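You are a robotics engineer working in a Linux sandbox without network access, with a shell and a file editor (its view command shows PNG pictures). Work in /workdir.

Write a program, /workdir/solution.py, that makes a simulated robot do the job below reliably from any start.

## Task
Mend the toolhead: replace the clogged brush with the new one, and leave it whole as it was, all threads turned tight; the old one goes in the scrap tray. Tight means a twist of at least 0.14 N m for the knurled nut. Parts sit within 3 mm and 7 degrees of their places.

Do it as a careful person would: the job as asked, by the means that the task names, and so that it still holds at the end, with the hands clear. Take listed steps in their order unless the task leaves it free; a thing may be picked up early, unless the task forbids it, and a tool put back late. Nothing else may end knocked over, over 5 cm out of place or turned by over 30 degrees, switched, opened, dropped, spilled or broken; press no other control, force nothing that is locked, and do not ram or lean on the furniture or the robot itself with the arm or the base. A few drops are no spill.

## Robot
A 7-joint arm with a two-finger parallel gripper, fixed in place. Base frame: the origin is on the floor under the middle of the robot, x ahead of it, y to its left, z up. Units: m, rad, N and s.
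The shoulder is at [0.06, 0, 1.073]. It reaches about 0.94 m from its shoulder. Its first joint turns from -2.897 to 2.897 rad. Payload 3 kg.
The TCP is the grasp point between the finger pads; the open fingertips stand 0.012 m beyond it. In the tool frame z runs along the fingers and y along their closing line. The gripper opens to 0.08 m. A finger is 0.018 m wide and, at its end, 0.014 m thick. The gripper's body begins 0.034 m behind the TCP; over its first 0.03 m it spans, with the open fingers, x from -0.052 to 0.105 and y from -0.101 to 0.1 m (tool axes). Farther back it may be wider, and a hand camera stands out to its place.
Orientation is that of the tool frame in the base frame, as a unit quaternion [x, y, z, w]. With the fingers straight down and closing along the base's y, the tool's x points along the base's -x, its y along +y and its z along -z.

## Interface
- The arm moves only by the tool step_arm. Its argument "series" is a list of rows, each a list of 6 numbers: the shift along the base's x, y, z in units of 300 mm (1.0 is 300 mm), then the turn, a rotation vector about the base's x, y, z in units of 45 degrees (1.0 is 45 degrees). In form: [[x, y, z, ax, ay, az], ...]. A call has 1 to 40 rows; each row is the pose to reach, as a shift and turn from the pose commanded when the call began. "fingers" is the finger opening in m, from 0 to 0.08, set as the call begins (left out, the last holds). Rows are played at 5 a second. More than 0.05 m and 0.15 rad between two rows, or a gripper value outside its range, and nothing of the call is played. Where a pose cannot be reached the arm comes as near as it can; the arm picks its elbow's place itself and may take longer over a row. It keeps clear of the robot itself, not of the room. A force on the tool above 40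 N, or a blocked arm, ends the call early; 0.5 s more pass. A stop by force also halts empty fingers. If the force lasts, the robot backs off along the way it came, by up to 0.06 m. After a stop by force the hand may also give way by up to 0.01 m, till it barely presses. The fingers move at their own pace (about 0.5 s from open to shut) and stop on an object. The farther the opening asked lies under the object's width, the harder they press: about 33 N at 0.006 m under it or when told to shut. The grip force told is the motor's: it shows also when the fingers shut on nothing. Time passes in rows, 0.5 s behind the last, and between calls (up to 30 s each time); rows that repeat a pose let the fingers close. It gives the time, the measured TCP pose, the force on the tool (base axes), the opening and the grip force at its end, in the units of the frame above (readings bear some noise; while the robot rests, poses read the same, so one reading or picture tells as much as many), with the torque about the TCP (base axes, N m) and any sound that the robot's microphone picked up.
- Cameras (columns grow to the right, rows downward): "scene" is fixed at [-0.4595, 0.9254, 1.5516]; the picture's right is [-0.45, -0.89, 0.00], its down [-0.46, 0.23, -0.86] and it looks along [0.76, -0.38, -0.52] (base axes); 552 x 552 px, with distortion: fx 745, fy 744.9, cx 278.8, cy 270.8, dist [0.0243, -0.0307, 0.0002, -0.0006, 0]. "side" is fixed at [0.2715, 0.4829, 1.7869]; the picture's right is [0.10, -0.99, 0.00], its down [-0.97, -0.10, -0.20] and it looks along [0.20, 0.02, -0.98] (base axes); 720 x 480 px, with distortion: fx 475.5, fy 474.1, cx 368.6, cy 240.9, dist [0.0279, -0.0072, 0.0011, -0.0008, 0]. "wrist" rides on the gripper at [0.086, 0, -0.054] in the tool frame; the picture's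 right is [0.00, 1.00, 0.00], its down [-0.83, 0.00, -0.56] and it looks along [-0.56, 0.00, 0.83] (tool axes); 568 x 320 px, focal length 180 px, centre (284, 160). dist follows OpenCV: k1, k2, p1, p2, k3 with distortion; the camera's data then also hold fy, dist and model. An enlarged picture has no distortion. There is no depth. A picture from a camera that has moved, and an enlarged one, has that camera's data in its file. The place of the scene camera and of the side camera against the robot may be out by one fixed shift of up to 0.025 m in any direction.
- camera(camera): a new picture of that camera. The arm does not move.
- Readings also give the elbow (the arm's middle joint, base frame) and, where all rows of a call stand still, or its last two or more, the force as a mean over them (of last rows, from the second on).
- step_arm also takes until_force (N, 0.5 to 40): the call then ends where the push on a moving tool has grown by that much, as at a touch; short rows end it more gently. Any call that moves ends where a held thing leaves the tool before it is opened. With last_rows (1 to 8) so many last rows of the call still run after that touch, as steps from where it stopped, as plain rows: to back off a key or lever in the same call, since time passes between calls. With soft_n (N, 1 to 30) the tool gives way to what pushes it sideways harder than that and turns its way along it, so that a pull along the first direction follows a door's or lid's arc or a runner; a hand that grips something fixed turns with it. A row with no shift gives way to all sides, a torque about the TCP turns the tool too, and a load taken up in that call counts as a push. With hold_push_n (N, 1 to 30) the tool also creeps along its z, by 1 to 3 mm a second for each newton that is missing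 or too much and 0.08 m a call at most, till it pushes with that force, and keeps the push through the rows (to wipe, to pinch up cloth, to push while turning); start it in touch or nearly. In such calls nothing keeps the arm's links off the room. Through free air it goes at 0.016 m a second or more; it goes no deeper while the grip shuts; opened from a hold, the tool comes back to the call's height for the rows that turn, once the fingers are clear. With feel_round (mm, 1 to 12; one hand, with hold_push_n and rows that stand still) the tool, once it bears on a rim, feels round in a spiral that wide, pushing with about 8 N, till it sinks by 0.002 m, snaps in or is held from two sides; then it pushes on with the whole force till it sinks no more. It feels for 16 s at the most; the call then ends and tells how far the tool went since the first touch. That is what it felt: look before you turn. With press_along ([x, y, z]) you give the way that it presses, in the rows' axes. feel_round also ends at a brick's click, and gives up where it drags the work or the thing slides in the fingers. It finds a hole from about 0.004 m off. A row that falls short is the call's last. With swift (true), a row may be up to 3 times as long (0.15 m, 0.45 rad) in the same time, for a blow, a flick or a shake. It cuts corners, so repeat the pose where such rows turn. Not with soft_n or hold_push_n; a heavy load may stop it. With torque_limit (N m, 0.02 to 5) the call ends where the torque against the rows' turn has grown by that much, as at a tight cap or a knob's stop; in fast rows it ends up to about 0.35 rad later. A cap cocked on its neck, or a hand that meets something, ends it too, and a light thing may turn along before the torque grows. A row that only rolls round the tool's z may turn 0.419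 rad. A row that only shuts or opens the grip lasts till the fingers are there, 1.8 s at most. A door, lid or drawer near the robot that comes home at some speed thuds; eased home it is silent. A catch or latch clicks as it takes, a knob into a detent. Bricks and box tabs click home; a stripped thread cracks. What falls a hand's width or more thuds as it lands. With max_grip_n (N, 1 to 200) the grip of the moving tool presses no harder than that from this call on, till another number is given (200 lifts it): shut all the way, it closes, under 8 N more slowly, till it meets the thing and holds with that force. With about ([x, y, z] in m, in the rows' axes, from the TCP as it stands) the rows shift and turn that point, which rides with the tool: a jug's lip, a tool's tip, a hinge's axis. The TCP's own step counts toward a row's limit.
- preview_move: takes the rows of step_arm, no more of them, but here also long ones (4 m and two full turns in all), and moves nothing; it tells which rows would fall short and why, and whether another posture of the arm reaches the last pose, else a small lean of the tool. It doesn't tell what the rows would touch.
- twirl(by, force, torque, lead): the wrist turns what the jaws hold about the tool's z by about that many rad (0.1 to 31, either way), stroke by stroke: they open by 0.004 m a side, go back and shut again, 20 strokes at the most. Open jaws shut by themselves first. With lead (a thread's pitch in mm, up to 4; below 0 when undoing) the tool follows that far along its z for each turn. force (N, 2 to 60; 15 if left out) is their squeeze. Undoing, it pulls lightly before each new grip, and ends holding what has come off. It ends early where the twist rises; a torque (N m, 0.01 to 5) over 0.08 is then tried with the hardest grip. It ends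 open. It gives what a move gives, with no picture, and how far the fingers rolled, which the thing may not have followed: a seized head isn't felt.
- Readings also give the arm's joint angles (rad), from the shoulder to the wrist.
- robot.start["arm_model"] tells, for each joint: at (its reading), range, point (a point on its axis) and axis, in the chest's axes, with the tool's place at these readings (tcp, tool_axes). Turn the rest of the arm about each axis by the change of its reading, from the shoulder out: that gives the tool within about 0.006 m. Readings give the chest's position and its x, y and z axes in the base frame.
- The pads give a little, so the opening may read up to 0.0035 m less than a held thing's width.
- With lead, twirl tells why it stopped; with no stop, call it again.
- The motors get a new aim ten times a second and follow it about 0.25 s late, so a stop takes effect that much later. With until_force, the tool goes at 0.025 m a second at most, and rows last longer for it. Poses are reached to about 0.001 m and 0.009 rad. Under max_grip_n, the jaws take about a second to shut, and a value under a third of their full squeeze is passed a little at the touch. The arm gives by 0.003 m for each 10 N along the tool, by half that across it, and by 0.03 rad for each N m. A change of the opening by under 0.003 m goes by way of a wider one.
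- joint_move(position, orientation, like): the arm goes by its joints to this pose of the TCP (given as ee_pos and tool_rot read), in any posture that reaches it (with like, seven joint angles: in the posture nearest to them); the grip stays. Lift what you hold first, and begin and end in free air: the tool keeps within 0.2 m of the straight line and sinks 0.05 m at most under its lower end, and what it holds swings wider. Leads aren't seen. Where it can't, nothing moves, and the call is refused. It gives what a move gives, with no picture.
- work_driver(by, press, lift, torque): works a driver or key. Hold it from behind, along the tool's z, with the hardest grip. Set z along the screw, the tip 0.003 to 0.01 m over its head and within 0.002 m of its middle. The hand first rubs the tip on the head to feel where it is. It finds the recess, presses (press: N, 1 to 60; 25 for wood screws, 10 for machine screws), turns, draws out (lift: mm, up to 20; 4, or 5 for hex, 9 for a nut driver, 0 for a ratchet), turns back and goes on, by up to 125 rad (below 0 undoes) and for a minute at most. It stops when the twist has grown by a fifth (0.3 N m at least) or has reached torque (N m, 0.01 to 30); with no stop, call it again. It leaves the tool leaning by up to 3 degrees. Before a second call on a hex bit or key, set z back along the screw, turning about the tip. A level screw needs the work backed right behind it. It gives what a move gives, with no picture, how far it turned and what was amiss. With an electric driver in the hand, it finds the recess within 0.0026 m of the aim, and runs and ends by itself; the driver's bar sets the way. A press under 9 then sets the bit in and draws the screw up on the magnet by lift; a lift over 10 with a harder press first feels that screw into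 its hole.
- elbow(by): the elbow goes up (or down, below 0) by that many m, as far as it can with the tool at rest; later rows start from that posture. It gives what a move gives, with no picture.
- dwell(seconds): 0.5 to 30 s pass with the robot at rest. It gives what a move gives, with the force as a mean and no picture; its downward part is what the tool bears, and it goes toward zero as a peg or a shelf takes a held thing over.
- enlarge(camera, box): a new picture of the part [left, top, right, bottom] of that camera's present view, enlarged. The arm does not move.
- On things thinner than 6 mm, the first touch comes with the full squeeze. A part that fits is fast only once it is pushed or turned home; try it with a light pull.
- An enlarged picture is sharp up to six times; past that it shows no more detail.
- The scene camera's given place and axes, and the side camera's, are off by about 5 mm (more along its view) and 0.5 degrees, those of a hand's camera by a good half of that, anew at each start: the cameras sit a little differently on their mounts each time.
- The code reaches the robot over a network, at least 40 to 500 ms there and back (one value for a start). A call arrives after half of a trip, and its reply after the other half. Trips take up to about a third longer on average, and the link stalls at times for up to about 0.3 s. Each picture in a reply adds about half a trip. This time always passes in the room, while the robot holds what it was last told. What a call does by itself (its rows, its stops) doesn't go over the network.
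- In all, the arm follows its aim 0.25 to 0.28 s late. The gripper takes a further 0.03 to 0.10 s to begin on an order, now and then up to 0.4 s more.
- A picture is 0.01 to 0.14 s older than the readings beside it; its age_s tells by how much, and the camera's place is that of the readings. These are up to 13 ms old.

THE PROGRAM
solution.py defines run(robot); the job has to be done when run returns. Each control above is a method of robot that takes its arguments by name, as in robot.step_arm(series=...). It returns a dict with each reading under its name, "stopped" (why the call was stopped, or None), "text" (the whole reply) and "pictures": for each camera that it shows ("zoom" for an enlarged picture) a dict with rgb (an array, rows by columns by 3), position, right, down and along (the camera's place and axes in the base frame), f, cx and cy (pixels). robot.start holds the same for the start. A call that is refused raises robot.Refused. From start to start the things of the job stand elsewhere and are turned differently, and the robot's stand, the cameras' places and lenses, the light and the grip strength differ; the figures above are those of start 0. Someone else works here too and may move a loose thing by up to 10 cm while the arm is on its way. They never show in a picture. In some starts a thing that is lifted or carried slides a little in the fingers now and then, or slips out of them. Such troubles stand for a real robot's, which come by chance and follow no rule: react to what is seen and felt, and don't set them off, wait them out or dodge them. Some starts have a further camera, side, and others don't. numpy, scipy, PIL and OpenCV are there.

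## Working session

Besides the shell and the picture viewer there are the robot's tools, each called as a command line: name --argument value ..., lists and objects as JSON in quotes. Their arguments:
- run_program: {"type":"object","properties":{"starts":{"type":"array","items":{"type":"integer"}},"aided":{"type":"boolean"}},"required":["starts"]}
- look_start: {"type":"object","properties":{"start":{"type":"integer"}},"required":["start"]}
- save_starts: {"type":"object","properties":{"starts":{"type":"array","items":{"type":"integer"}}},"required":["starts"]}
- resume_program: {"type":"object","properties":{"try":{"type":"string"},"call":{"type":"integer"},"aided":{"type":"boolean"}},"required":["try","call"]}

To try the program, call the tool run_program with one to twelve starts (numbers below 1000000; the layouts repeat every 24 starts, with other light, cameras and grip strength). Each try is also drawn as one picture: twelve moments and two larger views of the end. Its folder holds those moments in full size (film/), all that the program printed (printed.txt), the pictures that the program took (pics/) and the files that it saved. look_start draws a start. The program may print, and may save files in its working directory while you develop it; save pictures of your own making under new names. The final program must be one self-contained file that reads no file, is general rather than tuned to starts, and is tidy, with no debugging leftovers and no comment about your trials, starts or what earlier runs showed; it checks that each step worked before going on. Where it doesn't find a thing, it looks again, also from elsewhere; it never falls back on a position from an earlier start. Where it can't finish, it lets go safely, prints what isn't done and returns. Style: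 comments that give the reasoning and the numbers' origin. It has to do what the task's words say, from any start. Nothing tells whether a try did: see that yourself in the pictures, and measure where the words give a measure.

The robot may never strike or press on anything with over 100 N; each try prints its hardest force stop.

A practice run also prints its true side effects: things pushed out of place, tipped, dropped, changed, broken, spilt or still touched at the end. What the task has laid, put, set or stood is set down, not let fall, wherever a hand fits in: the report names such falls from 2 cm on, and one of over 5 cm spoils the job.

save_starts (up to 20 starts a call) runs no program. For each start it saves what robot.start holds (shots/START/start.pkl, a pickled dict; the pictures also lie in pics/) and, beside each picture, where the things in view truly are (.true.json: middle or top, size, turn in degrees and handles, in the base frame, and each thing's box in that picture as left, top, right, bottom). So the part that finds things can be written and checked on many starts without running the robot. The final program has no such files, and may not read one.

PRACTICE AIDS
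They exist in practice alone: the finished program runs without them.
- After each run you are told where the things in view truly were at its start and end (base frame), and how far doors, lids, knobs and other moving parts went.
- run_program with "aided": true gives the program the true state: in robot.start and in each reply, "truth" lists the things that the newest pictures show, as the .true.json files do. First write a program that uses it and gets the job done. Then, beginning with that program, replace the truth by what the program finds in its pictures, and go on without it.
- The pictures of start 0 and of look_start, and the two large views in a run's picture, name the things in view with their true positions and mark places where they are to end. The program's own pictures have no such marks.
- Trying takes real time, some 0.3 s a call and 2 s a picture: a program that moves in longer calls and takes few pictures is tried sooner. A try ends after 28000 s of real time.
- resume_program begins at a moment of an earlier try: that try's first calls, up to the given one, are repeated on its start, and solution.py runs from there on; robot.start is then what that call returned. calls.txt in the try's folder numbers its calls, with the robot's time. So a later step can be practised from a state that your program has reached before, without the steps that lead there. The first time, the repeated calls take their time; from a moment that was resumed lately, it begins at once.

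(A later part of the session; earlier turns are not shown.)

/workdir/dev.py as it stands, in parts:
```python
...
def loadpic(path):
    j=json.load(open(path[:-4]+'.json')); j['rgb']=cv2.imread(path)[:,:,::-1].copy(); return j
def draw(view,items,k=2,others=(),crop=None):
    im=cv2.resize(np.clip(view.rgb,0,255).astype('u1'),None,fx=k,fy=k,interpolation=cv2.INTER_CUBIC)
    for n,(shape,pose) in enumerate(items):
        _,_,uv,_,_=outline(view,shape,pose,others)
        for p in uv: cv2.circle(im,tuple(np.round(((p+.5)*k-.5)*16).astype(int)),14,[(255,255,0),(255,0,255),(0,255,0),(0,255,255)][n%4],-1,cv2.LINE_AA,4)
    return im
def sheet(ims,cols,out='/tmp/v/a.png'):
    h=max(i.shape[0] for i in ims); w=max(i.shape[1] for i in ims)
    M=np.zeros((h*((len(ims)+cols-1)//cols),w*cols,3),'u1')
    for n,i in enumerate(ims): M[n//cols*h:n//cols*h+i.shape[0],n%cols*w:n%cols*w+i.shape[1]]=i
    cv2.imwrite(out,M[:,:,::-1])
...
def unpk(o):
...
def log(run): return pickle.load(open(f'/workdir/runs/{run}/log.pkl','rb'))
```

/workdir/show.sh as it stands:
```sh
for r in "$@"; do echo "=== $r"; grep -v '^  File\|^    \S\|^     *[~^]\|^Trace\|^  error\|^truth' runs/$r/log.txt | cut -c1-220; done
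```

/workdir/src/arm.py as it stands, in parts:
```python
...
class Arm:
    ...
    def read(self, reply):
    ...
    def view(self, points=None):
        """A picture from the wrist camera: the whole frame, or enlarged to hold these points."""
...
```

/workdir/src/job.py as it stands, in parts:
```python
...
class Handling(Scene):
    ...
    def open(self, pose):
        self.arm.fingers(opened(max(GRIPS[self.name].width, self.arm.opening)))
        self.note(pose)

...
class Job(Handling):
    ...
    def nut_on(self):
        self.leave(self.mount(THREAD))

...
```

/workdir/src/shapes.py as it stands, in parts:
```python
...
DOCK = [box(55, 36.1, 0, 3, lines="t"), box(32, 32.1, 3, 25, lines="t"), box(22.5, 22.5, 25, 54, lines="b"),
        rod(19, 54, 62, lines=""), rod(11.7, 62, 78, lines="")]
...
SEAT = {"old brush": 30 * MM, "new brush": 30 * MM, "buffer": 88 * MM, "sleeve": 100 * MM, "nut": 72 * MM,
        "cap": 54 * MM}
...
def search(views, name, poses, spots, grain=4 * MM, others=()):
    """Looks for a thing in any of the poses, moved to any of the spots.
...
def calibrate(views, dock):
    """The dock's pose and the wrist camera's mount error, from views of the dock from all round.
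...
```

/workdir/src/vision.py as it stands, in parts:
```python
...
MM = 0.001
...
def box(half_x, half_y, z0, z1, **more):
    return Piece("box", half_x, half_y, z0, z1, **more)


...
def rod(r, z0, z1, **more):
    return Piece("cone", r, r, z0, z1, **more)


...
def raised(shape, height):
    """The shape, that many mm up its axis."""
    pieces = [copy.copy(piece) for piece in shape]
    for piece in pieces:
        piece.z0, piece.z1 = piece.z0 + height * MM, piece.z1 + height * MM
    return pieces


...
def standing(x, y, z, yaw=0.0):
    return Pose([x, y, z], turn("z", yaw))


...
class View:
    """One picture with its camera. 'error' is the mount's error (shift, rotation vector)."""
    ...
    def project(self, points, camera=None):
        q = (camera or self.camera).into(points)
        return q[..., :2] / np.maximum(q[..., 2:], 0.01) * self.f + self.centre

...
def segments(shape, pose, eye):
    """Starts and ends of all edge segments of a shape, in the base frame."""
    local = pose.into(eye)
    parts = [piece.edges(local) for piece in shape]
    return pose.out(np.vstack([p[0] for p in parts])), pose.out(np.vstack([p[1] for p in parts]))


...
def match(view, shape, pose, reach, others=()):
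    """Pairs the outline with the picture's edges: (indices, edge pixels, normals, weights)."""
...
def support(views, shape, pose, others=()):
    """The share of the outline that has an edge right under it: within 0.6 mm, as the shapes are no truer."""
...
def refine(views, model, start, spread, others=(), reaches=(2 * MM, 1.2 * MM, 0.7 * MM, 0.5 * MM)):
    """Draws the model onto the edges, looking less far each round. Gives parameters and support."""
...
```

```bash
cd /workdir; python - <<'E'
import glob,re,collections
S=collections.defaultdict(list)
for f in sorted(glob.glob('runs/040*/log.txt')):
    step=None
    for l in open(f):
        if l.startswith('== '): step=l[3:].split(' call')[0]
        m=re.search(r'#\d+ (measure|locate) (.+?) (ok|NO) sup ([\d.]+) (\[[^\]]*\])?',l)
        if m:
            S[(step,m[1],m[2])].append((float(m[4]),f[14:17],m[5] or ''))
            if m[3]=='NO': print(f[5:-8],step,l.strip())
        m=re.search(r'#\d+ held (.+?) sup ([\d.]+)',l)
        if m: S[(step,'held',m[1])].append((float(m[2]),f[14:17],''))
for k,v in S.items(): v.sort(); print(k,len(v),v[:3],'med',v[len(v)//2][0])
E
bash show.sh 040_start185 | grep -A32 -B6 'slipped'; bash show.sh 040_start188 | grep -A12 -B8 'missed'; grep '^==' runs/040_start186/log.txt
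```

```text
('cap_off', 'measure', 'cap') 12 [(0.59, '189', ''), (0.63, '168', ''), (0.65, '182', '')] med 0.69
('park cap', 'held', 'cap') 24 [(0.16, '186', ''), (0.54, '184', ''), (0.55, '181', '')] med 0.62
('park cap', 'measure', 'cap') 12 [(0.53, '181', ''), (0.55, '189', ''), (0.56, '184', '')] med 0.61
('nut_off', 'measure', 'nut') 12 [(0.9, '168', ''), (0.92, '187', ''), (0.92, '189', '')] med 0.94
('park nut', 'held', 'nut') 24 [(0.85, '189', ''), (0.88, '189', ''), (0.91, '182', '')] med 0.95
('park nut', 'measure', 'nut') 12 [(0.85, '186', ''), (0.86, '182', ''), (0.87, '184', '')] med 0.89
('take buffer', 'measure', 'buffer') 12 [(0.89, '186', '[0.72 0.51]'), (0.9, '168', '[0.75 0.52]'), (0.9, '182', '[0.76 0.48]')] med 0.92
('rings_on', 'measure', 'new brush') 12 [(0.86, '182', ''), (0.88, '184', ''), (0.89, '186', '')] med 0.94
('rings_on', 'held', 'buffer') 24 [(0.87, '183', ''), (0.92, '189', ''), (0.93, '168', '')] med 0.96
('rings_on', 'measure', 'buffer') 12 [(0.8, '189', '[0.83 0.84]'), (0.82, '182', '[0.82 0.87]'), (0.82, '188', '[0.92 0.86]')] med 0.87
('take old brush', 'measure', 'old brush') 12 [(0.83, '183', ''), (0.85, '181', ''), (0.85, '189', '')] med 0.87
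('into_tray', 'held', 'old brush') 24 [(0.8, '182', ''), (0.82, '168', ''), (0.83, '184', '')] med 0.89
('into_tray', 'measure', 'tray') 12 [(0.75, '185', ''), (0.75, '186', ''), (0.76, '168', '')] med 0.86
('into_tray', 'measure', 'old brush') 12 [(0.78, '187', ''), (0.81, '184', ''), (0.81, '189', '')] med 0.85
('take new brush', 'measure', 'new brush') 12 [(0.7, '187', '[0.83 0.94]'), (0.71, '186', '[0.76 0.56]'), (0.71, '188', '[0.7  0.89]')] med 0.84
('brush_in', 'held', 'new brush') 28 [(0.52, '186', ''), (0.53, '186', ''), (0.63, '184', '')] med 0.78
('brush_in', 'measure', 'new brush') 12 [(0.64, '186', '[0.68 0.36]'), (0.65, '188', '[0.69 0.82]'), (0.68, '182', '[0.7  0.66]')] med 0.69
('take nut', 'measure', 'nut') 14 [(0.8, '189', ''), (0.81, '190', ''), (0.82, '182', '')] med 0.88
('nut_on', 'held', 'nut') 19 [(0.73, '190', ''), (0.87, '189', ''), (0.9, '182', '')] med 0.96
('nut_on', 'measure', 'nut') 12 [(0.78, '189', ''), (0.89, '190', ''), (0.9, '186', '')] med 0.91
('tighten', 'measure', 'nut') 12 [(0.85, '189', ''), (0.88, '168', ''), (0.9, '184', '')] med 0.92
('tighten', 'locate', 'nut') 12 [(0.79, '183', ''), (0.83, '181', ''), (0.85, '186', '')] med 0.92
('take cap', 'measure', 'cap') 12 [(0.62, '168', ''), (0.63, '190', ''), (0.64, '181', '')] med 0.67
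('cap_on', 'held', 'cap') 16 [(0.59, '181', ''), (0.6, '186', ''), (0.62, '187', '')] med 0.67
('cap_on', 'measure', 'cap') 12 [(0.54, '168', ''), (0.6, '189', ''), (0.65, '181', '')] med 0.7
('last_look', 'measure', 'tray') 12 [(0.56, '189', ''), (0.74, '180', ''), (0.74, '184', '')] med 0.77
('last_look', 'measure', 'old brush') 12 [(0.77, '182', ''), (0.8, '190', ''), (0.81, '181', '')] med 0.84
('find nut', 'locate', 'nut') 1 [(0.95, '185', '')] med 0.95
  #292 measure new brush ok sup 0.69 [0.77 0.83] d=[-1.3 -1.4  0. ] 
== take nut call 292 t 531 real 872 cpu 50 
  #295 at [0.4996 0.4549 0.7859] yaw 81 (rel 35) tilt 0 slack 0.164
  #296 measure nut ok sup 0.93  d=[-0.5 -0.3  0. ] 
  #308 shut ['nut'] w 0.0318 [ 0.0002 -0.      0.0462] [-0.  0. -1.]
   #311 step_arm p=[0.4981, 0.4545, 0.8546] w=0.0000/26.1 F=[-0.2, 0.0, -0.2] stopped in row 2: the held thing left the tool 
Trouble: a part slipped from the fingers
   #312 dwell p=[0.4981, 0.4545, 0.8545] w=0.0000/26.4 F=[0.0, -0.13, 0.0]  
   #317 elbow [0.2065, 0.1357, 1.3321] [0.71, 0.405, 0.103, 1.885, -0.051, 0.853, -0.581] None
   #317 elbow p=[0.4973, 0.4557, 0.9343] w=0.0562/0.0 F=[0.2, 0.5, -0.2]  {'out of reach, approached as far as the arm can': 'row 1'}
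== find nut call 317 t 568 real 900 cpu 51 lost ['nut']
  #321 on_posts nut []
  #321 on_floor nut r=0.200 [([0.483, 0.459, 0.762], '')]
  #327 on_floor nut r=0.018 [([0.485, 0.457, 0.762], '')]
  #327 locate nut ok sup 0.95  d=[-12.6   2.7 -68.2] 
== take nut call 327 t 590 real 922 cpu 56 
  #330 at [0.4859 0.4569 0.786 ] yaw -8 (rel -55) tilt 0 slack 0.172
  #331 measure nut ok sup 0.94  d=[-0.1 -0.1 -0. ] 
  #345 shut ['nut'] w 0.0313 [-0.0001 -0.      0.0465] [-0.  0. -1.]
== nut_on call 353 t 628 real 968 cpu 59 
  #355 at [0.4375 0.5803 0.8584] yaw -8 (rel -65) tilt -0 slack 0.111
  #356 held nut sup 0.96 dfoot=[ 0.5 -0.2 -1.7] swing 0.006 side 0.004 
  #360 held nut sup 0.96 dfoot=[ 0.  -0.1 -0. ] swing 0.001 side 0.005 
   #375 step_arm p=[0.4377, 0.5798, 0.8638] w=0.0313/32.9 F=[0.1, -0.7, 1.3] stopped in row 1: TOUCH 
   #376 step_arm p=[0.4378, 0.5797, 0.8638] w=0.0313/32.8 F=[0.5, 0.7, 1.0] stopped in row 1: TOUCH 
  #376 lowered nut off [-0.4 -0.5  1.7]
  #379 measure nut ok sup 0.96  d=[-0.1 -0.3  0. ] 
== tighten call 379 t 655 real 1021 cpu 61 
  #382 at [0.4376 0.5803 0.8629] yaw 103 (rel 46) tilt 0 slack 0.111
  #383 measure nut ok sup 0.96  d=[ 0.1 -0.3  0. ] 
   #390 twirl p=[0.4386, 0.5792, 0.8609] w=0.0479/0.2 F=[-0.27, 0.41, -0.22]  {'fingers rolled': 7.505, 'strokes': 4}
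   #393 twirl p=[0.4381, 0.5797, 0.8608] w=0.0479/0.1 F=[0.16, -0.05, 0.03]  {'fingers rolled': 7.505, 'strokes': 4}
   #396 twirl p=[0.4379, 0.5806, 0.8612] w=0.0482/0.0 F=[0.07, -0.1, -0.25] the twist at the wrist rose to the torque asked for {'fingers rolled': 6.842, 'strokes': 5}
  #402 locate nut ok sup 0.93  d=[-0.   0.1 -4.7] 
== take cap call 402 t 791 real 1222 cpu 63 
  #405 at [0.7565 0.2314 0.8178] yaw 3 (rel -15) tilt 0 slack 0.067
  #406 measure cap ok sup 0.70  d=[-1.3 -0.7  0. ] 
  #420 shut ['cap'] w 0.0423 [-0.0006 -0.      0.078 ] [ 0.01  0.   -1.  ]
== cap_on call 428 t 831 real 1261 cpu 65 
  #251 held new brush sup 0.63 dfoot=[ 0.6 -0.  -0.6] swing -0.002 side 0.001 
   #260 step_arm p=[0.1914, 0.6157, 0.869] w=0.0063/39.5 F=[-0.1, 0.1, 0.4] stopped in row 1: TOUCH 
   #261 step_arm p=[0.1915, 0.6158, 0.8689] w=0.0063/39.8 F=[0.2, 0.3, 0.2] stopped in row 1: TOUCH 
  #261 lowered new brush off [0.1 0.3 1. ]
  #264 measure new brush ok sup 0.65 [0.69 0.82] d=[ 0.4  0.3 -0. ] 
== take nut call 264 t 603 real 981 cpu 52 
  #267 at [0.3192 0.6432 0.7856] yaw 73 (rel 5) tilt 0 slack 0.104
  #268 measure nut ok sup 0.88  d=[-0.1 -0.7 -0. ] 
Trouble: the fingers missed the nut
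   #286 elbow [0.1965, 0.2053, 1.2891] [0.855, 0.614, 0.403, 1.597, -0.274, 0.983, 0.072] None
   #286 elbow p=[0.3192, 0.6418, 0.9348] w=0.0152/0.1 F=[-0.6, 0.8, 0.7]  {'out of reach, approached as far as the arm can': 'row 1'}
== find nut call 286 t 644 real 1016 cpu 54 lost ['nut']
  #289 glance moved=True {}
== take nut call 289 t 649 real 1021 cpu 55 
     best cost 1.2 [0.3282 0.7249 0.7856 0.6057 0.    ]
     best cost 1.5 [0.3282 0.7249 0.7856 3.2236 0.3   ]
     best cost 4.9 [0.3282 0.7249 0.7856 2.8746 0.55  ]
     best cost 9.3 [0.3282 0.7249 0.7856 2.8746 0.85  ]
  #292 at [0.3282 0.7249 0.7856] yaw 35 (rel -35) tilt 0 slack 0.025
  #293 measure nut ok sup 0.85  d=[-0.4 -0.2 -0. ] 
  #307 shut ['nut'] w 0.0309 [0.0006 0.     0.0462] [ 0.  0. -1.]
== look_round call 0 t 0 real 0 cpu 1 
== cap_off call 20 t 55 real 130 cpu 27 
== park cap call 42 t 97 real 185 cpu 29 
== nut_off call 64 t 138 real 249 cpu 35 
== park nut call 130 t 328 real 648 cpu 37 
== take buffer call 148 t 358 real 693 cpu 39 
== rings_on call 170 t 392 real 728 cpu 41 
== take old brush call 195 t 432 real 797 cpu 44 
== into_tray call 219 t 470 real 831 cpu 46 
== take new brush call 240 t 510 real 874 cpu 49 
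== brush_in call 261 t 548 real 925 cpu 51 
== take nut call 285 t 583 real 1002 cpu 55 
== nut_on call 311 t 626 real 1048 cpu 59 
== tighten call 356 t 680 real 1147 cpu 64 
== take cap call 383 t 822 real 1340 cpu 66 
== cap_on call 405 t 864 real 1385 cpu 70 
== last_look call 457 t 934 real 1514 cpu 74 
== end call 461 t 939 real 1521 cpu 75 
```

```bash
cd /workdir; bash show.sh 040_start186 | cut -c1-150 | sed -n '1,28p;/== take new brush/,$p' | grep -v TOUCH | head -90; grep error runs/040_start186/log.txt | cut -c1-300
```

```text
=== 040_start186
key 186 []
== look_round call 0 t 0 real 0 cpu 1 
== cap_off call 20 t 55 real 130 cpu 27 
  #22 glance moved=True {}
  #23 at [0.4742 0.5452 0.8715] yaw 228 (rel 175) tilt 0 slack 0.118
  #24 measure cap ok sup 0.71  d=[-0.1 -0.6  0. ] 
  #34 shut ['cap'] w 0.0435 [ 0.0005 -0.      0.0778] [-0.  0. -1.]
   #35 step_arm p=[0.4732, 0.5439, 0.8775] w=0.0435/36.9 F=[0.1, 0.5, -1.4]  {'heard': 'pop'}
   #37 dwell p=[0.4734, 0.5435, 0.8817] w=0.0435/36.8 F=[-0.17, 0.15, -0.56]  
== park cap call 42 t 97 real 185 cpu 29 
  #45 glance moved=True {}
  #48 at [0.7798 0.1799 0.8174] yaw 199 (rel 185) tilt -0 slack 0.059
  #49 held cap sup 0.16 dfoot=[ 1.1 -0.6  0. ] swing -0.005 side 0.002 
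  #54 held cap sup 0.66 dfoot=[ 2.3  0.7 -4. ] swing 0.007 side 0.007 
  #61 lowered cap off [0.3 0.4 3.9]
  #64 measure cap ok sup 0.56  d=[ 0.   0.2 -0. ] 
== nut_off call 64 t 138 real 249 cpu 35 
  #67 at [0.4742 0.5452 0.8625] yaw -32 (rel -85) tilt 0 slack 0.118
  #68 measure nut ok sup 0.94  d=[-0.2 -0.3  0. ] 
  #76 shut ['nut'] w 0.0309 [-0.0001 -0.      0.051 ] [ 0.01  0.   -1.  ]
   #80 dwell p=[0.4743, 0.5458, 0.8728] w=0.0306/36.9 F=[0.09, 0.0, -2.07]  
  #87 shut ['nut'] w 0.0312 [-0.0003  0.      0.0498] [ 0.01  0.   -1.  ]
   #91 dwell p=[0.4743, 0.5455, 0.8729] w=0.0313/36.7 F=[-0.21, 0.07, -2.03]  
== take new brush call 240 t 510 real 874 cpu 49 
  #242 at [0.283  0.6631 0.8425] yaw 76 (rel 5) tilt 0 slack 0.103
  #243 measure new brush ok sup 0.71 [0.76 0.56] d=[1.9 1.5 0. ] 
  #253 shut ['new brush', 'buffer', 'sleeve'] w 0.0061 [-0.0001 -0.      0.0985] [-0.  0. -1.]
== brush_in call 261 t 548 real 925 cpu 51 
  #263 glance moved=True {}
  #264 at [0.4742 0.545  0.868 ] yaw 78 (rel 25) tilt -0 slack 0.119
  #265 held new brush sup 0.52 dfoot=[ 1.   0.4 -0.9] swing -0.018 side 0.000 
  #271 held new brush sup 0.53 dfoot=[ 0.1 -0.1 -0.2] swing -0.003 side 0.005 
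  #282 lowered new brush off [-0.5  0.2  0.7]
  #285 measure new brush ok sup 0.64 [0.68 0.36] d=[-0.  -0.3  0. ] 
== take nut call 285 t 583 real 1002 cpu 55 
  #288 glance moved=True {}
  #291 at [0.5575 0.4304 0.7855] yaw 76 (rel 35) tilt 0 slack 0.139
  #292 measure nut ok sup 0.85  d=[-0.2 -0.3 -0. ] 
  #303 shut ['nut'] w 0.0314 [-0.0002  0.      0.046 ] [ 0.  0. -1.]
== nut_on call 311 t 626 real 1048 cpu 59 
  #313 glance moved=True {}
  #314 at [0.4742 0.5452 0.8575] yaw 78 (rel 25) tilt 0 slack 0.118
  #315 held nut sup 0.97 dfoot=[ 4.5  0.1 -6.6] swing 0.009 side 0.006 
  #319 held nut sup 0.96 dfoot=[ 0.  -0.1 -0. ] swing 0.000 side 0.007 
  #331 held nut sup 0.95 dfoot=[ 0.8  0.1 -0.1] swing -0.020 side 0.005 
  #337 held nut sup 0.96 dfoot=[ 0.4 -0.  -0.1] swing -0.006 side 0.006 
  #343 held nut sup 0.96 dfoot=[0.1 0.  0. ] swing -0.003 side 0.006 
  #353 lowered nut off [-0.2 -2.5  6.9]
  #356 measure nut ok sup 0.90  d=[-0.3 -0.3  0. ] 
== tighten call 356 t 680 real 1147 cpu 64 
  #359 at [0.4742 0.5452 0.8625] yaw 99 (rel 46) tilt 0 slack 0.118
  #360 measure nut ok sup 0.91  d=[ 0.1 -0.1  0. ] 
   #369 twirl p=[0.4734, 0.544, 0.8612] w=0.0488/0.0 F=[0.15, 0.39, 0.37]  {'fingers rolled': 7.505, 'strokes': 4}
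   #371 twirl p=[0.4739, 0.5442, 0.8604] w=0.0486/0.0 F=[-0.13, 0.0, 0.13]  {'fingers rolled': 7.505, 'strokes': 4}
   #375 twirl p=[0.4737, 0.5447, 0.8605] w=0.0490/0.0 F=[-0.21, -0.05, 0.11] the twist at the wrist rose to the torque asked for {'fingers rolled': 6.
  #383 locate nut ok sup 0.85  d=[-0.   0.2 -5. ] 
== take cap call 383 t 822 real 1340 cpu 66 
  #385 glance moved=True {}
  #386 at [0.78   0.1802 0.8175] yaw -1 (rel -15) tilt 0 slack 0.059
  #387 measure cap ok sup 0.68  d=[-1.5 -0.2  0. ] 
  #397 shut ['cap'] w 0.0422 [-0.0001  0.      0.0786] [ 0.01  0.   -1.  ]
== cap_on call 405 t 864 real 1385 cpu 70 
  #407 at [0.4747 0.5451 0.8721] yaw -2 (rel -55) tilt 0 slack 0.117
  #408 held cap sup 0.60 dfoot=[ 3.4  0.1 -5.4] swing 0.005 side 0.001 
  #412 held cap sup 0.74 dfoot=[ 0.3  0.  -0.5] swing -0.002 side 0.001 
  #422 held cap sup 0.69 dfoot=[ 0.2 -0.   0.1] swing -0.003 side 0.001 
  #429 held cap sup 0.71 dfoot=[ 0.1 -0.  -0. ] swing -0.001 side 0.001 
  #436 held cap sup 0.68 dfoot=[ 0.1 -0.  -0. ] swing -0.000 side 0.001 
  #448 lowered cap off [-2.2 -0.1 13. ]
   #452 dwell p=[0.4764, 0.5445, 0.8829] w=0.0421/37.4 F=[-2.01, -2.0, -1.93]  
  #457 measure cap ok sup 0.73  d=[0.1 0.5 0. ] 
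== last_look call 457 t 934 real 1514 cpu 74 
  #460 measure tray ok sup 0.80  d=[-0.1  0.9  0. ] 
  #461 measure old brush ok sup 0.86  d=[-1.1  1.   0. ] 
== end call 461 t 939 real 1521 cpu 75 
The toolhead is mended, and the old brush is in the tray.
real 1524.077493429184
  error [  3.   -0.5 -14.6  -0.3  -5.8  -2.8] {'dock': (array([0.4742, 0.5452, 0.7395]), ''), 'tray': (array([0.7352, 0.3667, 0.7395]), ''), 'block': (array([0.2473, 0.6673, 0.7395]), ''), 'new brush': (array([0.282 , 0.6631, 0.7435]), '')}
```

View /workdir/runs/040_start186/sheet1.jpg

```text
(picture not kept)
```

```bash
cd /workdir; cat > /tmp/e1.py <<'E'
import glob,re,numpy as np
rows=[]
for f in sorted(glob.glob('runs/0[34]*/log.txt')):
    T=open(f).read()
    m=re.search(r'error \[([^\]]*)\] \{\'dock\': \(array\(\[([^\]]*)\]',T)
    if not m: continue
    e=np.array(m[1].split(),float); dz=float(m[2].split(',')[2])
    k=re.search(r'== nut_on.*?held nut sup ([\d.]+) dfoot=\[([^\]]*)\].*?lowered nut off \[([^\]]*)\]',T,re.S)
    if not k: continue
    d=np.array(k[2].split(),float); off=np.array(k[3].split(),float)
    n=len(re.findall('held nut',k[0]))
    rows.append((int(f[5:8]),int(f.split('start')[1].split('/')[0]),*e,(dz-.74)*1e3,d@[-.56,0,.83],d@[.83,0,.56],d[1],off[2],n))
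R=np.array(rows); np.set_printoptions(precision=1,suppress=True,linewidth=200)
print(len(R)); print(R[R[:,9].argsort()][:10]); print(R[R[:,9].argsort()][-6:]); print(R[R[:,4].argsort()][:6]); print(R[R[:,4].argsort()][-4:])
print(R.mean(0)); print(R.std(0)); np.set_printoptions(precision=2); print(np.corrcoef(R[:,2:].T)[[2,7]])
E
python /tmp/e1.py
```

```text
79
[[ 40.  186.    3.   -0.5 -14.6  -0.3  -5.8  -2.8  -0.5  -8.    0.    0.1   6.9   5. ]
 [ 32.   96.    0.2  -1.5  -9.4  -8.    4.4   4.2  -1.3  -3.3   0.4   0.1   3.    2. ]
 [ 40.  183.   -2.    2.7   7.4   1.5   4.6  -3.8  -0.6  -2.7  -0.3   0.    2.8   2. ]
 [ 37.  120.    1.8  -1.3  -2.   -3.4   0.1  -3.1  -1.2  -2.5  -0.7   0.3   2.3   1. ]
 [ 37.  125.    3.7  -2.1  -1.6  -0.5   1.4  -4.   -0.5  -2.5  -1.1   0.1   2.    2. ]
 [ 33.   12.   -5.5   1.1  -2.    0.2   1.    0.7   0.3  -2.4  -0.3   0.3   2.1   1. ]
 [ 37.  133.    1.3  -2.6  -7.1  -2.9  -3.2   2.2   0.1  -2.4   0.8  -0.    0.7   5. ]
 [ 36.  118.   -3.   -1.8  -6.9  -1.8  -0.7   3.   -0.1  -2.3  -0.1   0.3   2.1   2. ]
 [ 35.   61.    1.5   0.6  -7.3  -4.7  -1.8   3.3  -0.2  -2.1   1.   -0.2  19.5  93. ]
 [ 35.   37.    0.1   0.6  -3.8  -2.5  -3.2  -1.6  -1.   -2.1   0.3   0.1   1.7   1. ]]
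[[ 33.   23.    3.1  -1.    3.2   0.2   8.    2.3  -0.1  -0.2  -1.    0.4   0.7   1. ]
 [ 31.   79.    1.5  -2.    1.5   0.2   2.   -2.2   0.4  -0.2  -1.2  -0.    0.7   1. ]
 [ 33.   16.    5.1  -0.3  -5.7  -1.8  -2.4   2.9   0.8  -0.1   0.   -0.1  -0.2   1. ]
 [ 31.   97.   -2.4   0.4  -7.   -0.3   3.9   0.9   0.1  -0.1  -1.1  -0.5   0.3   1. ]
 [ 36.  109.    3.4   1.    2.5   2.3   1.3   4.8   0.   -0.1   0.2  -0.5   0.1   4. ]
 [ 40.  189.   -1.4  -1.9   8.    1.5   1.7   1.9   1.    0.1  -0.3   0.2  -0.4   1. ]]
[[ 40.  186.    3.   -0.5 -14.6  -0.3  -5.8  -2.8  -0.5  -8.    0.    0.1   6.9   5. ]
 [ 32.   96.    0.2  -1.5  -9.4  -8.    4.4   4.2  -1.3  -3.3   0.4   0.1   3.    2. ]
 [ 36.  108.    0.7   0.1  -8.1  -4.8   2.8  -7.7   0.3  -1.2  -2.1  -0.2   1.5   2. ]
 [ 31.   77.   -0.9  -1.5  -8.   -4.8   5.4   3.   -0.2  -1.8  -0.2  -0.5   1.5   1. ]
 [ 38.  144.    2.9  -0.   -7.5  -0.5   7.1   5.   -0.6  -1.4  -1.5   0.1   2.2   2. ]
 [ 35.   61.    1.5   0.6  -7.3  -4.7  -1.8   3.3  -0.2  -2.1   1.   -0.2  19.5  93. ]]
[[ 32.  104.    1.9  -1.    4.7   5.3  -1.5  -0.4  -0.5  -1.5  -2.   -0.    1.4   1. ]
 [ 40.  190.   -1.2   1.2   6.1  -4.2   3.8  -0.9  -0.3  -1.3  -2.1   0.3   2.8   1. ]
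 [ 40.  183.   -2.    2.7   7.4   1.5   4.6  -3.8  -0.6  -2.7  -0.3   0.    2.8   2. ]
 [ 40.  189.   -1.4  -1.9   8.    1.5   1.7   1.9   1.    0.1  -0.3   0.2  -0.4   1. ]]
[ 35.2 103.7   0.3  -0.2  -1.5  -0.2   0.1   0.6  -0.1  -1.4  -0.5  -0.    1.5   2.6]
[ 2.9 52.   2.2  1.7  4.   3.2  3.2  3.3  0.5  1.   0.7  0.3  2.3 10.3]
[[-0.07  0.18  1.    0.17  0.13 -0.08  0.16  0.41 -0.26  0.07 -0.26 -0.2 ]
 [-0.07  0.07  0.41  0.18  0.26  0.15  0.53  1.   -0.21 -0.14 -0.44 -0.12]]
```

```bash
cd /workdir; cat runs/040_start186/pics/000_wrist.json; echo; ls runs/040_start186/pics | head -26 | tr '\n' ' '; cat runs/040_start186/pics/01[0-3]_zoom.json; cat > /tmp/e2.py <<'E'
import sys,glob,os; sys.path.insert(0,'/workdir')
exec(open('/workdir/dev.py').read())
for run in sys.argv[1:]:
    L=log(run); places=unpk([o for k,_,o,_ in L if k=='table'][0])[3]
    views=[View(loadpic(f),.08,np.zeros(6)) for f in sorted(glob.glob(f'runs/{run}/pics/*_zoom.png'))[:6]]
    dock,err,fit=calibrate(views,places['dock']); f0=[v.f for v in views]
    shape = DOCK + raised([rod(22.5, 0, 109, lines="")], SEAT["cap"] / MM)
    print(run,dock.p,(err*1e3).round(1),'%.3f'%fit,[round(support([v],shape,dock),2) for v in views])
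    spread = np.r_[[0.02] * 3, 0.1, [8 * MM] * 3, [0.007] * 3]; model=lambda x:(shape,standing(*x[:4]),x[4:])
    for k in (-.04,-.03,-.02,-.01,0,.01,.02):
        for v,f in zip(views,f0): v.f=f*(1+k)
        x0=np.r_[dock.p,dock.yaw,err]; x0[6]-=k*.33
        x,fit=refine(views,model,x0,spread)
        miss=[]
        for v in views:
            kk,e,n,w=match(v,shape,standing(*x[:4]),.7*MM); s,t=segments(shape,standing(*x[:4]),v.camera.p)
            miss.append(np.abs(((v.project((s[kk]+t[kk])/2)-e)*n).sum(1))[w>.3*np.median(w)])
        print('   f %+.2f'%k,'z %.1f'%((x[2]-.74)*1e3),(x[4:]*1e3).round(1),'fit %.3f'%fit,'miss %.3f'%np.mean(np.minimum(np.concatenate(miss),1.5)))
E
export OMP_NUM_THREADS=1; (python /tmp/e2.py 040_start186 040_start183 > /tmp/p0.txt & python /tmp/e2.py 040_start189 040_start185 > /tmp/p1.txt; wait); cat /tmp/p?.txt
```

```text
{"position": [0.1012, 0.416, 1.1355], "right": [-0.001, 1.0, 0.0007], "down": [0.827, 0.0005, 0.5622], "along": [0.5622, 0.0011, -0.827], "f": 179.9, "cx": 284.0, "cy": 160.0, "age_s": 0.046}
000_scene.json 000_scene.png 000_side.json 000_side.png 000_wrist.json 000_wrist.png 004_wrist.json 004_wrist.png 006_wrist.json 006_wrist.png 009_wrist.json 009_wrist.png 012_zoom.json 012_zoom.png 014_zoom.json 014_zoom.png 017_zoom.json 017_zoom.png 019_zoom.json 019_zoom.png 022_zoom.json 022_zoom.png 025_zoom.json 025_zoom.png 026_wrist.json 026_wrist.png {"position": [0.4259, 0.48, 1.1126], "right": [-0.7971, 0.604, 0.0038], "down": [0.5009, 0.6575, 0.5627], "along": [0.3373, 0.4504, -0.8267], "f": 788.6, "cx": 281.8, "cy": 477.8, "age_s": 0.029}040_start186 [0.4742 0.5452 0.7396] [  3.   -0.5 -14.6  -0.2  -5.8  -2.8] 0.987 [np.float64(0.99), np.float64(0.96), np.float64(0.99), np.float64(1.0), np.float64(0.99), np.float64(0.99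)]
   f -0.04 z -0.7 [ 3.4 -3.  -3.5 -8.4 -6.9  0.3] fit 0.829 miss 0.493
   f -0.03 z -0.5 [  4.5  -2.1  -6.4  -5.2 -10.3  -1.4] fit 0.843 miss 0.416
   f -0.02 z -0.4 [ 3.  -2.5 -8.5 -5.9 -6.2 -2.1] fit 0.958 miss 0.338
   f -0.01 z -0.2 [  3.   -1.4 -11.4  -2.8  -5.9  -2.7] fit 0.953 miss 0.287
   f +0.00 z -0.4 [  3.   -0.5 -14.6  -0.2  -5.8  -2.8] fit 0.987 miss 0.261
   f +0.01 z -1.0 [  3.    0.4 -17.9   2.4  -5.7  -2.3] fit 0.964 miss 0.307
   f +0.02 z -1.5 [  3.1   1.5 -21.1   5.5  -5.8  -2.2] fit 0.912 miss 0.366
040_start183 [0.7204 0.0494 0.7394] [-2.   2.7  7.4  1.6  4.6 -3.8] 0.993 [np.float64(1.0), np.float64(0.98), np.float64(1.0), np.float64(1.0), np.float64(1.0), np.float64(0.99)]
   f -0.04 z -1.5 [ -1.5  -2.2  18.8 -12.8   2.6  -2. ] fit 0.944 miss 0.409
   f -0.03 z -1.1 [-1.5 -0.9 16.1 -8.8  3.  -3.1] fit 0.953 miss 0.383
   f -0.02 z -0.5 [-2.   0.4 13.4 -4.8  4.9 -3.7] fit 0.990 miss 0.316
   f -0.01 z -0.5 [-1.9  1.6 10.4 -1.4  4.6 -3.8] fit 0.995 miss 0.259
   f +0.00 z -0.6 [-2.   2.7  7.4  1.6  4.6 -3.8] fit 0.994 miss 0.271
   f +0.01 z -0.9 [-2.1  3.8  4.4  4.5  4.9 -3.6] fit 0.976 miss 0.320
   f +0.02 z -1.5 [-2.1  5.   1.3  7.7  4.8 -3.1] fit 0.914 miss 0.387
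040_start189 [0.4735 0.5451 0.741 ] [-1.4 -1.9  8.   1.5  1.7  1.9] 0.939 [np.float64(0.98), np.float64(0.86), np.float64(0.94), np.float64(0.93), np.float64(0.96), np.float64(0.98)]
   f -0.04 z 1.8 [-3.4 -2.8 20.9 -1.1  7.9  0.1] fit 0.670 miss 0.658
   f -0.03 z 1.3 [ 0.6 -3.  16.4 -2.2 -4.1  3.4] fit 0.783 miss 0.571
   f -0.02 z 0.6 [-1.3 -4.5 14.1 -5.6  0.9  3.7] fit 0.912 miss 0.427
   f -0.01 z 0.9 [-1.3 -3.1 11.1 -1.8  1.3  2.5] fit 0.943 miss 0.355
   f +0.00 z 1.0 [-1.4 -1.9  8.   1.5  1.7  1.9] fit 0.939 miss 0.327
   f +0.01 z 1.0 [-1.5 -0.7  5.   4.7  1.9  1.4] fit 0.924 miss 0.364
   f +0.02 z 0.7 [-1.5  0.6  2.   8.4  2.2  0.8] fit 0.878 miss 0.440
040_start185 [0.4376 0.5803 0.7399] [ 3.6 -3.  -1.8  1.  -3.8 -0.1] 0.996 [np.float64(1.0), np.float64(0.99), np.float64(1.0), np.float64(1.0), np.float64(1.0), np.float64(1.0)]
   f -0.04 z -1.4 [ 3.1 -6.9  9.9 -9.8 -0.9 -3.5] fit 0.969 miss 0.318
   f -0.03 z -0.8 [ 3.  -6.5  6.7 -9.4 -2.8  3.6] fit 0.967 miss 0.342
   f -0.02 z -0.2 [ 3.5 -5.2  4.2 -5.3 -3.7  0.9] fit 0.997 miss 0.291
   f -0.01 z -0.1 [ 3.6 -4.1  1.3 -2.  -3.9  0.3] fit 0.997 miss 0.236
   f +0.00 z -0.1 [ 3.6 -3.  -1.8  1.  -3.8 -0.1] fit 0.996 miss 0.227
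   f +0.01 z -0.3 [ 3.6 -1.9 -5.   3.9 -3.6 -0.4] fit 0.977 miss 0.270
   f +0.02 z -0.7 [ 3.6 -0.7 -8.1  7.  -3.5 -0.5] fit 0.922 miss 0.328
```

```bash
cd /workdir; grep 'held\|lowered\|shut\|TOUCH' runs/040_start186/log.txt | cut -c1-130; cat > /tmp/e3.py <<'E'
import sys,glob,os; sys.path.insert(0,'/workdir')
exec(open('/workdir/dev.py').read())
ims=[]
for run in sys.argv[1:]:
    for k,n,o,_ in log(run):
        if k=='held' and n=='nut':
            view,shape,held,(P,s)=unpk(o)
            half=o[0][2]/MM/2
            F=[box(9,7,-12,12,y=sd*(half+7),solid=False) for sd in (-1,1)]
            view.hand=([],view.tool)
            ims.append(draw(view,[(shape,view.tool*held),(F,view.tool)],k=1.5)); 
            if len(ims)%3==0: break
sheet(ims,3)
E
python /tmp/e3.py 040_start186 040_start185 040_start189
```

```text
  #34 shut ['cap'] w 0.0435 [ 0.0005 -0.      0.0778] [-0.  0. -1.]
  #49 held cap sup 0.16 dfoot=[ 1.1 -0.6  0. ] swing -0.005 side 0.002 
  #54 held cap sup 0.66 dfoot=[ 2.3  0.7 -4. ] swing 0.007 side 0.007 
   #60 step_arm p=[0.7776, 0.179, 0.8175] w=0.0435/36.6 F=[0.4, 0.1, 0.1] stopped in row 1: TOUCH 
   #61 step_arm p=[0.7776, 0.179, 0.8175] w=0.0435/36.8 F=[-0.2, 0.9, -0.3] stopped in row 1: TOUCH 
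  #61 lowered cap off [0.3 0.4 3.9]
  #76 shut ['nut'] w 0.0309 [-0.0001 -0.      0.051 ] [ 0.01  0.   -1.  ]
   #82 step_arm p=[0.4737, 0.5459, 0.8646] w=0.0306/36.9 F=[-0.1, 0.9, -0.3] stopped in row 1: TOUCH 
   #83 step_arm p=[0.4737, 0.5458, 0.8646] w=0.0306/36.9 F=[-0.2, -0.9, -2.6] stopped in row 1: TOUCH 
  #87 shut ['nut'] w 0.0312 [-0.0003  0.      0.0498] [ 0.01  0.   -1.  ]
  #98 shut ['nut'] w 0.0316 [0.0002 0.     0.0488] [-0.  0. -1.]
  #109 shut ['nut'] w 0.0309 [0.0002 0.     0.0479] [-0.  0. -1.]
   #115 step_arm p=[0.474, 0.5449, 0.8636] w=0.0309/36.8 F=[-0.5, 0.8, -1.1] stopped in row 1: TOUCH 
  #122 shut ['nut'] w 0.0315 [-0.     -0.      0.0469] [ 0.  0. -1.]
  #134 held nut sup 0.96 dfoot=[ 3.8  0.3 -6.4] swing 0.021 side -0.000 
  #142 held nut sup 0.94 dfoot=[ 0.1  0.  -0. ] swing -0.001 side -0.001 
   #144 step_arm p=[0.5549, 0.435, 0.7868] w=0.0312/37.7 F=[-0.7, 0.9, 0.1] stopped in row 1: TOUCH 
   #145 step_arm p=[0.5549, 0.4349, 0.7868] w=0.0312/37.4 F=[-0.5, -0.9, 0.4] stopped in row 1: TOUCH 
  #145 lowered nut off [-0.4  0.   6.9]
  #165 shut ['buffer', 'sleeve'] w 0.0200 [-0.0098  0.      0.0078] [ 0.76  0.   -0.64]
  #175 held buffer sup 0.97 dfoot=[ 3.6  0.3 -6.3] swing 0.023 side -0.000 
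  #179 held buffer sup 0.95 dfoot=[-0.1 -0.  -0. ] swing 0.004 side 0.001 
   #190 step_arm p=[0.2863, 0.6642, 0.8144] w=0.0201/37.3 F=[-0.7, -0.7, -0.7] stopped in row 1: TOUCH 
   #191 step_arm p=[0.2862, 0.6644, 0.8141] w=0.0201/37.3 F=[-0.1, -0.4, -0.3] stopped in row 1: TOUCH 
  #191 lowered buffer off [0.4 0.6 6.8]
  #212 shut ['old brush'] w 0.0068 [ 0.0636 -0.      0.0642] [-0.7   0.   -0.71]
  #220 held old brush sup 0.83 dfoot=[ 1.8  0.1 -3. ] swing -0.027 side 0.000 
  #225 held old brush sup 0.89 dfoot=[ 0.2  0.  -0.6] swing -0.002 side 0.000 
   #235 step_arm p=[0.7177, 0.387, 0.7618] w=0.0067/37.2 F=[0.3, -0.4, 0.9] stopped in row 1: TOUCH 
   #236 step_arm p=[0.7179, 0.3871, 0.7617] w=0.0067/36.6 F=[-0.2, 0.5, 1.3] stopped in row 1: TOUCH 
  #253 shut ['new brush', 'buffer', 'sleeve'] w 0.0061 [-0.0001 -0.      0.0985] [-0.  0. -1.]
  #265 held new brush sup 0.52 dfoot=[ 1.   0.4 -0.9] swing -0.018 side 0.000 
  #271 held new brush sup 0.53 dfoot=[ 0.1 -0.1 -0.2] swing -0.003 side 0.005 
   #281 step_arm p=[0.474, 0.5442, 0.8678] w=0.0061/36.5 F=[-0.2, 0.7, 0.5] stopped in row 1: TOUCH 
   #282 step_arm p=[0.474, 0.5442, 0.8677] w=0.0061/36.6 F=[-0.6, 0.1, 0.3] stopped in row 1: TOUCH 
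  #282 lowered new brush off [-0.5  0.2  0.7]
  #303 shut ['nut'] w 0.0314 [-0.0002  0.      0.046 ] [ 0.  0. -1.]
  #315 held nut sup 0.97 dfoot=[ 4.5  0.1 -6.6] swing 0.009 side 0.006 
  #319 held nut sup 0.96 dfoot=[ 0.  -0.1 -0. ] swing 0.000 side 0.007 
   #328 step_arm p=[0.475, 0.5496, 0.8971] w=0.0306/37.1 F=[-0.2, 0.1, 0.8] stopped in row 1: TOUCH 
   #329 step_arm p=[0.475, 0.5496, 0.8969] w=0.0306/37.8 F=[-0.1, 0.1, 1.1] stopped in row 1: TOUCH 
  #331 held nut sup 0.95 dfoot=[ 0.8  0.1 -0.1] swing -0.020 side 0.005 
   #334 step_arm p=[0.4754, 0.5524, 0.8986] w=0.0306/37.4 F=[0.8, 0.5, 1.7] stopped in row 1: TOUCH 
   #335 step_arm p=[0.4755, 0.5526, 0.8986] w=0.0306/37.2 F=[-0.2, 0.0, 0.7] stopped in row 1: TOUCH 
  #337 held nut sup 0.96 dfoot=[ 0.4 -0.  -0.1] swing -0.006 side 0.006 
   #340 step_arm p=[0.4738, 0.5507, 0.8973] w=0.0306/36.8 F=[0.0, -0.1, 1.1] stopped in row 1: TOUCH 
   #341 step_arm p=[0.4738, 0.5508, 0.8972] w=0.0306/37.2 F=[-0.5, 0.1, 1.3] stopped in row 1: TOUCH 
  #343 held nut sup 0.96 dfoot=[0.1 0.  0. ] swing -0.003 side 0.006 
   #352 step_arm p=[0.4749, 0.5476, 0.8633] w=0.0306/36.4 F=[-0.5, -0.3, 0.3] stopped in row 1: TOUCH 
  #353 lowered nut off [-0.2 -2.5  6.9]
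  #397 shut ['cap'] w 0.0422 [-0.0001  0.      0.0786] [ 0.01  0.   -1.  ]
  #408 held cap sup 0.60 dfoot=[ 3.4  0.1 -5.4] swing 0.005 side 0.001 
  #412 held cap sup 0.74 dfoot=[ 0.3  0.  -0.5] swing -0.002 side 0.001 
   #419 step_arm p=[0.4791, 0.5448, 0.9346] w=0.0421/36.7 F=[0.2, -0.2, 0.0] stopped in row 1: TOUCH 
   #420 step_arm p=[0.4789, 0.5448, 0.9346] w=0.0421/37.1 F=[0.2, -0.2, -0.4] stopped in row 1: TOUCH 
  #422 held cap sup 0.69 dfoot=[ 0.2 -0.   0.1] swing -0.003 side 0.001 
   #426 step_arm p=[0.4802, 0.5445, 0.9344] w=0.0421/37.0 F=[-0.7, 0.0, 1.4] stopped in row 1: TOUCH 
   #427 step_arm p=[0.4801, 0.5444, 0.9344] w=0.0421/36.6 F=[0.6, -2.2, 0.5] stopped in row 1: TOUCH 
  #429 held cap sup 0.71 dfoot=[ 0.1 -0.  -0. ] swing -0.001 side 0.001 
   #433 step_arm p=[0.479, 0.5464, 0.9346] w=0.0421/37.0 F=[0.3, 0.0, 0.5] stopped in row 1: TOUCH 
   #434 step_arm p=[0.479, 0.5464, 0.9345] w=0.0421/36.8 F=[-0.3, -0.8, 0.6] stopped in row 1: TOUCH 
  #436 held cap sup 0.68 dfoot=[ 0.1 -0.  -0. ] swing -0.000 side 0.001 
   #447 step_arm p=[0.4765, 0.5447, 0.8794] w=0.0421/37.2 F=[-0.3, -0.9, 0.1] stopped in row 1: TOUCH 
   #448 step_arm p=[0.4765, 0.5445, 0.8792] w=0.0421/36.8 F=[-0.2, 0.2, 0.1] stopped in row 1: TOUCH 
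  #448 lowered cap off [-2.2 -0.1 13. ]
   #449 step_arm p=[0.4767, 0.5453, 0.8727] w=0.0421/37.4 F=[-1.2, -1.5, 0.2] stopped in row 8: TOUCH {'heard': 'snap'}
   #454 step_arm p=[0.4767, 0.5449, 0.8728] w=0.0421/36.9 F=[-0.5, -0.7, -1.0] stopped in row 1: TOUCH 
```

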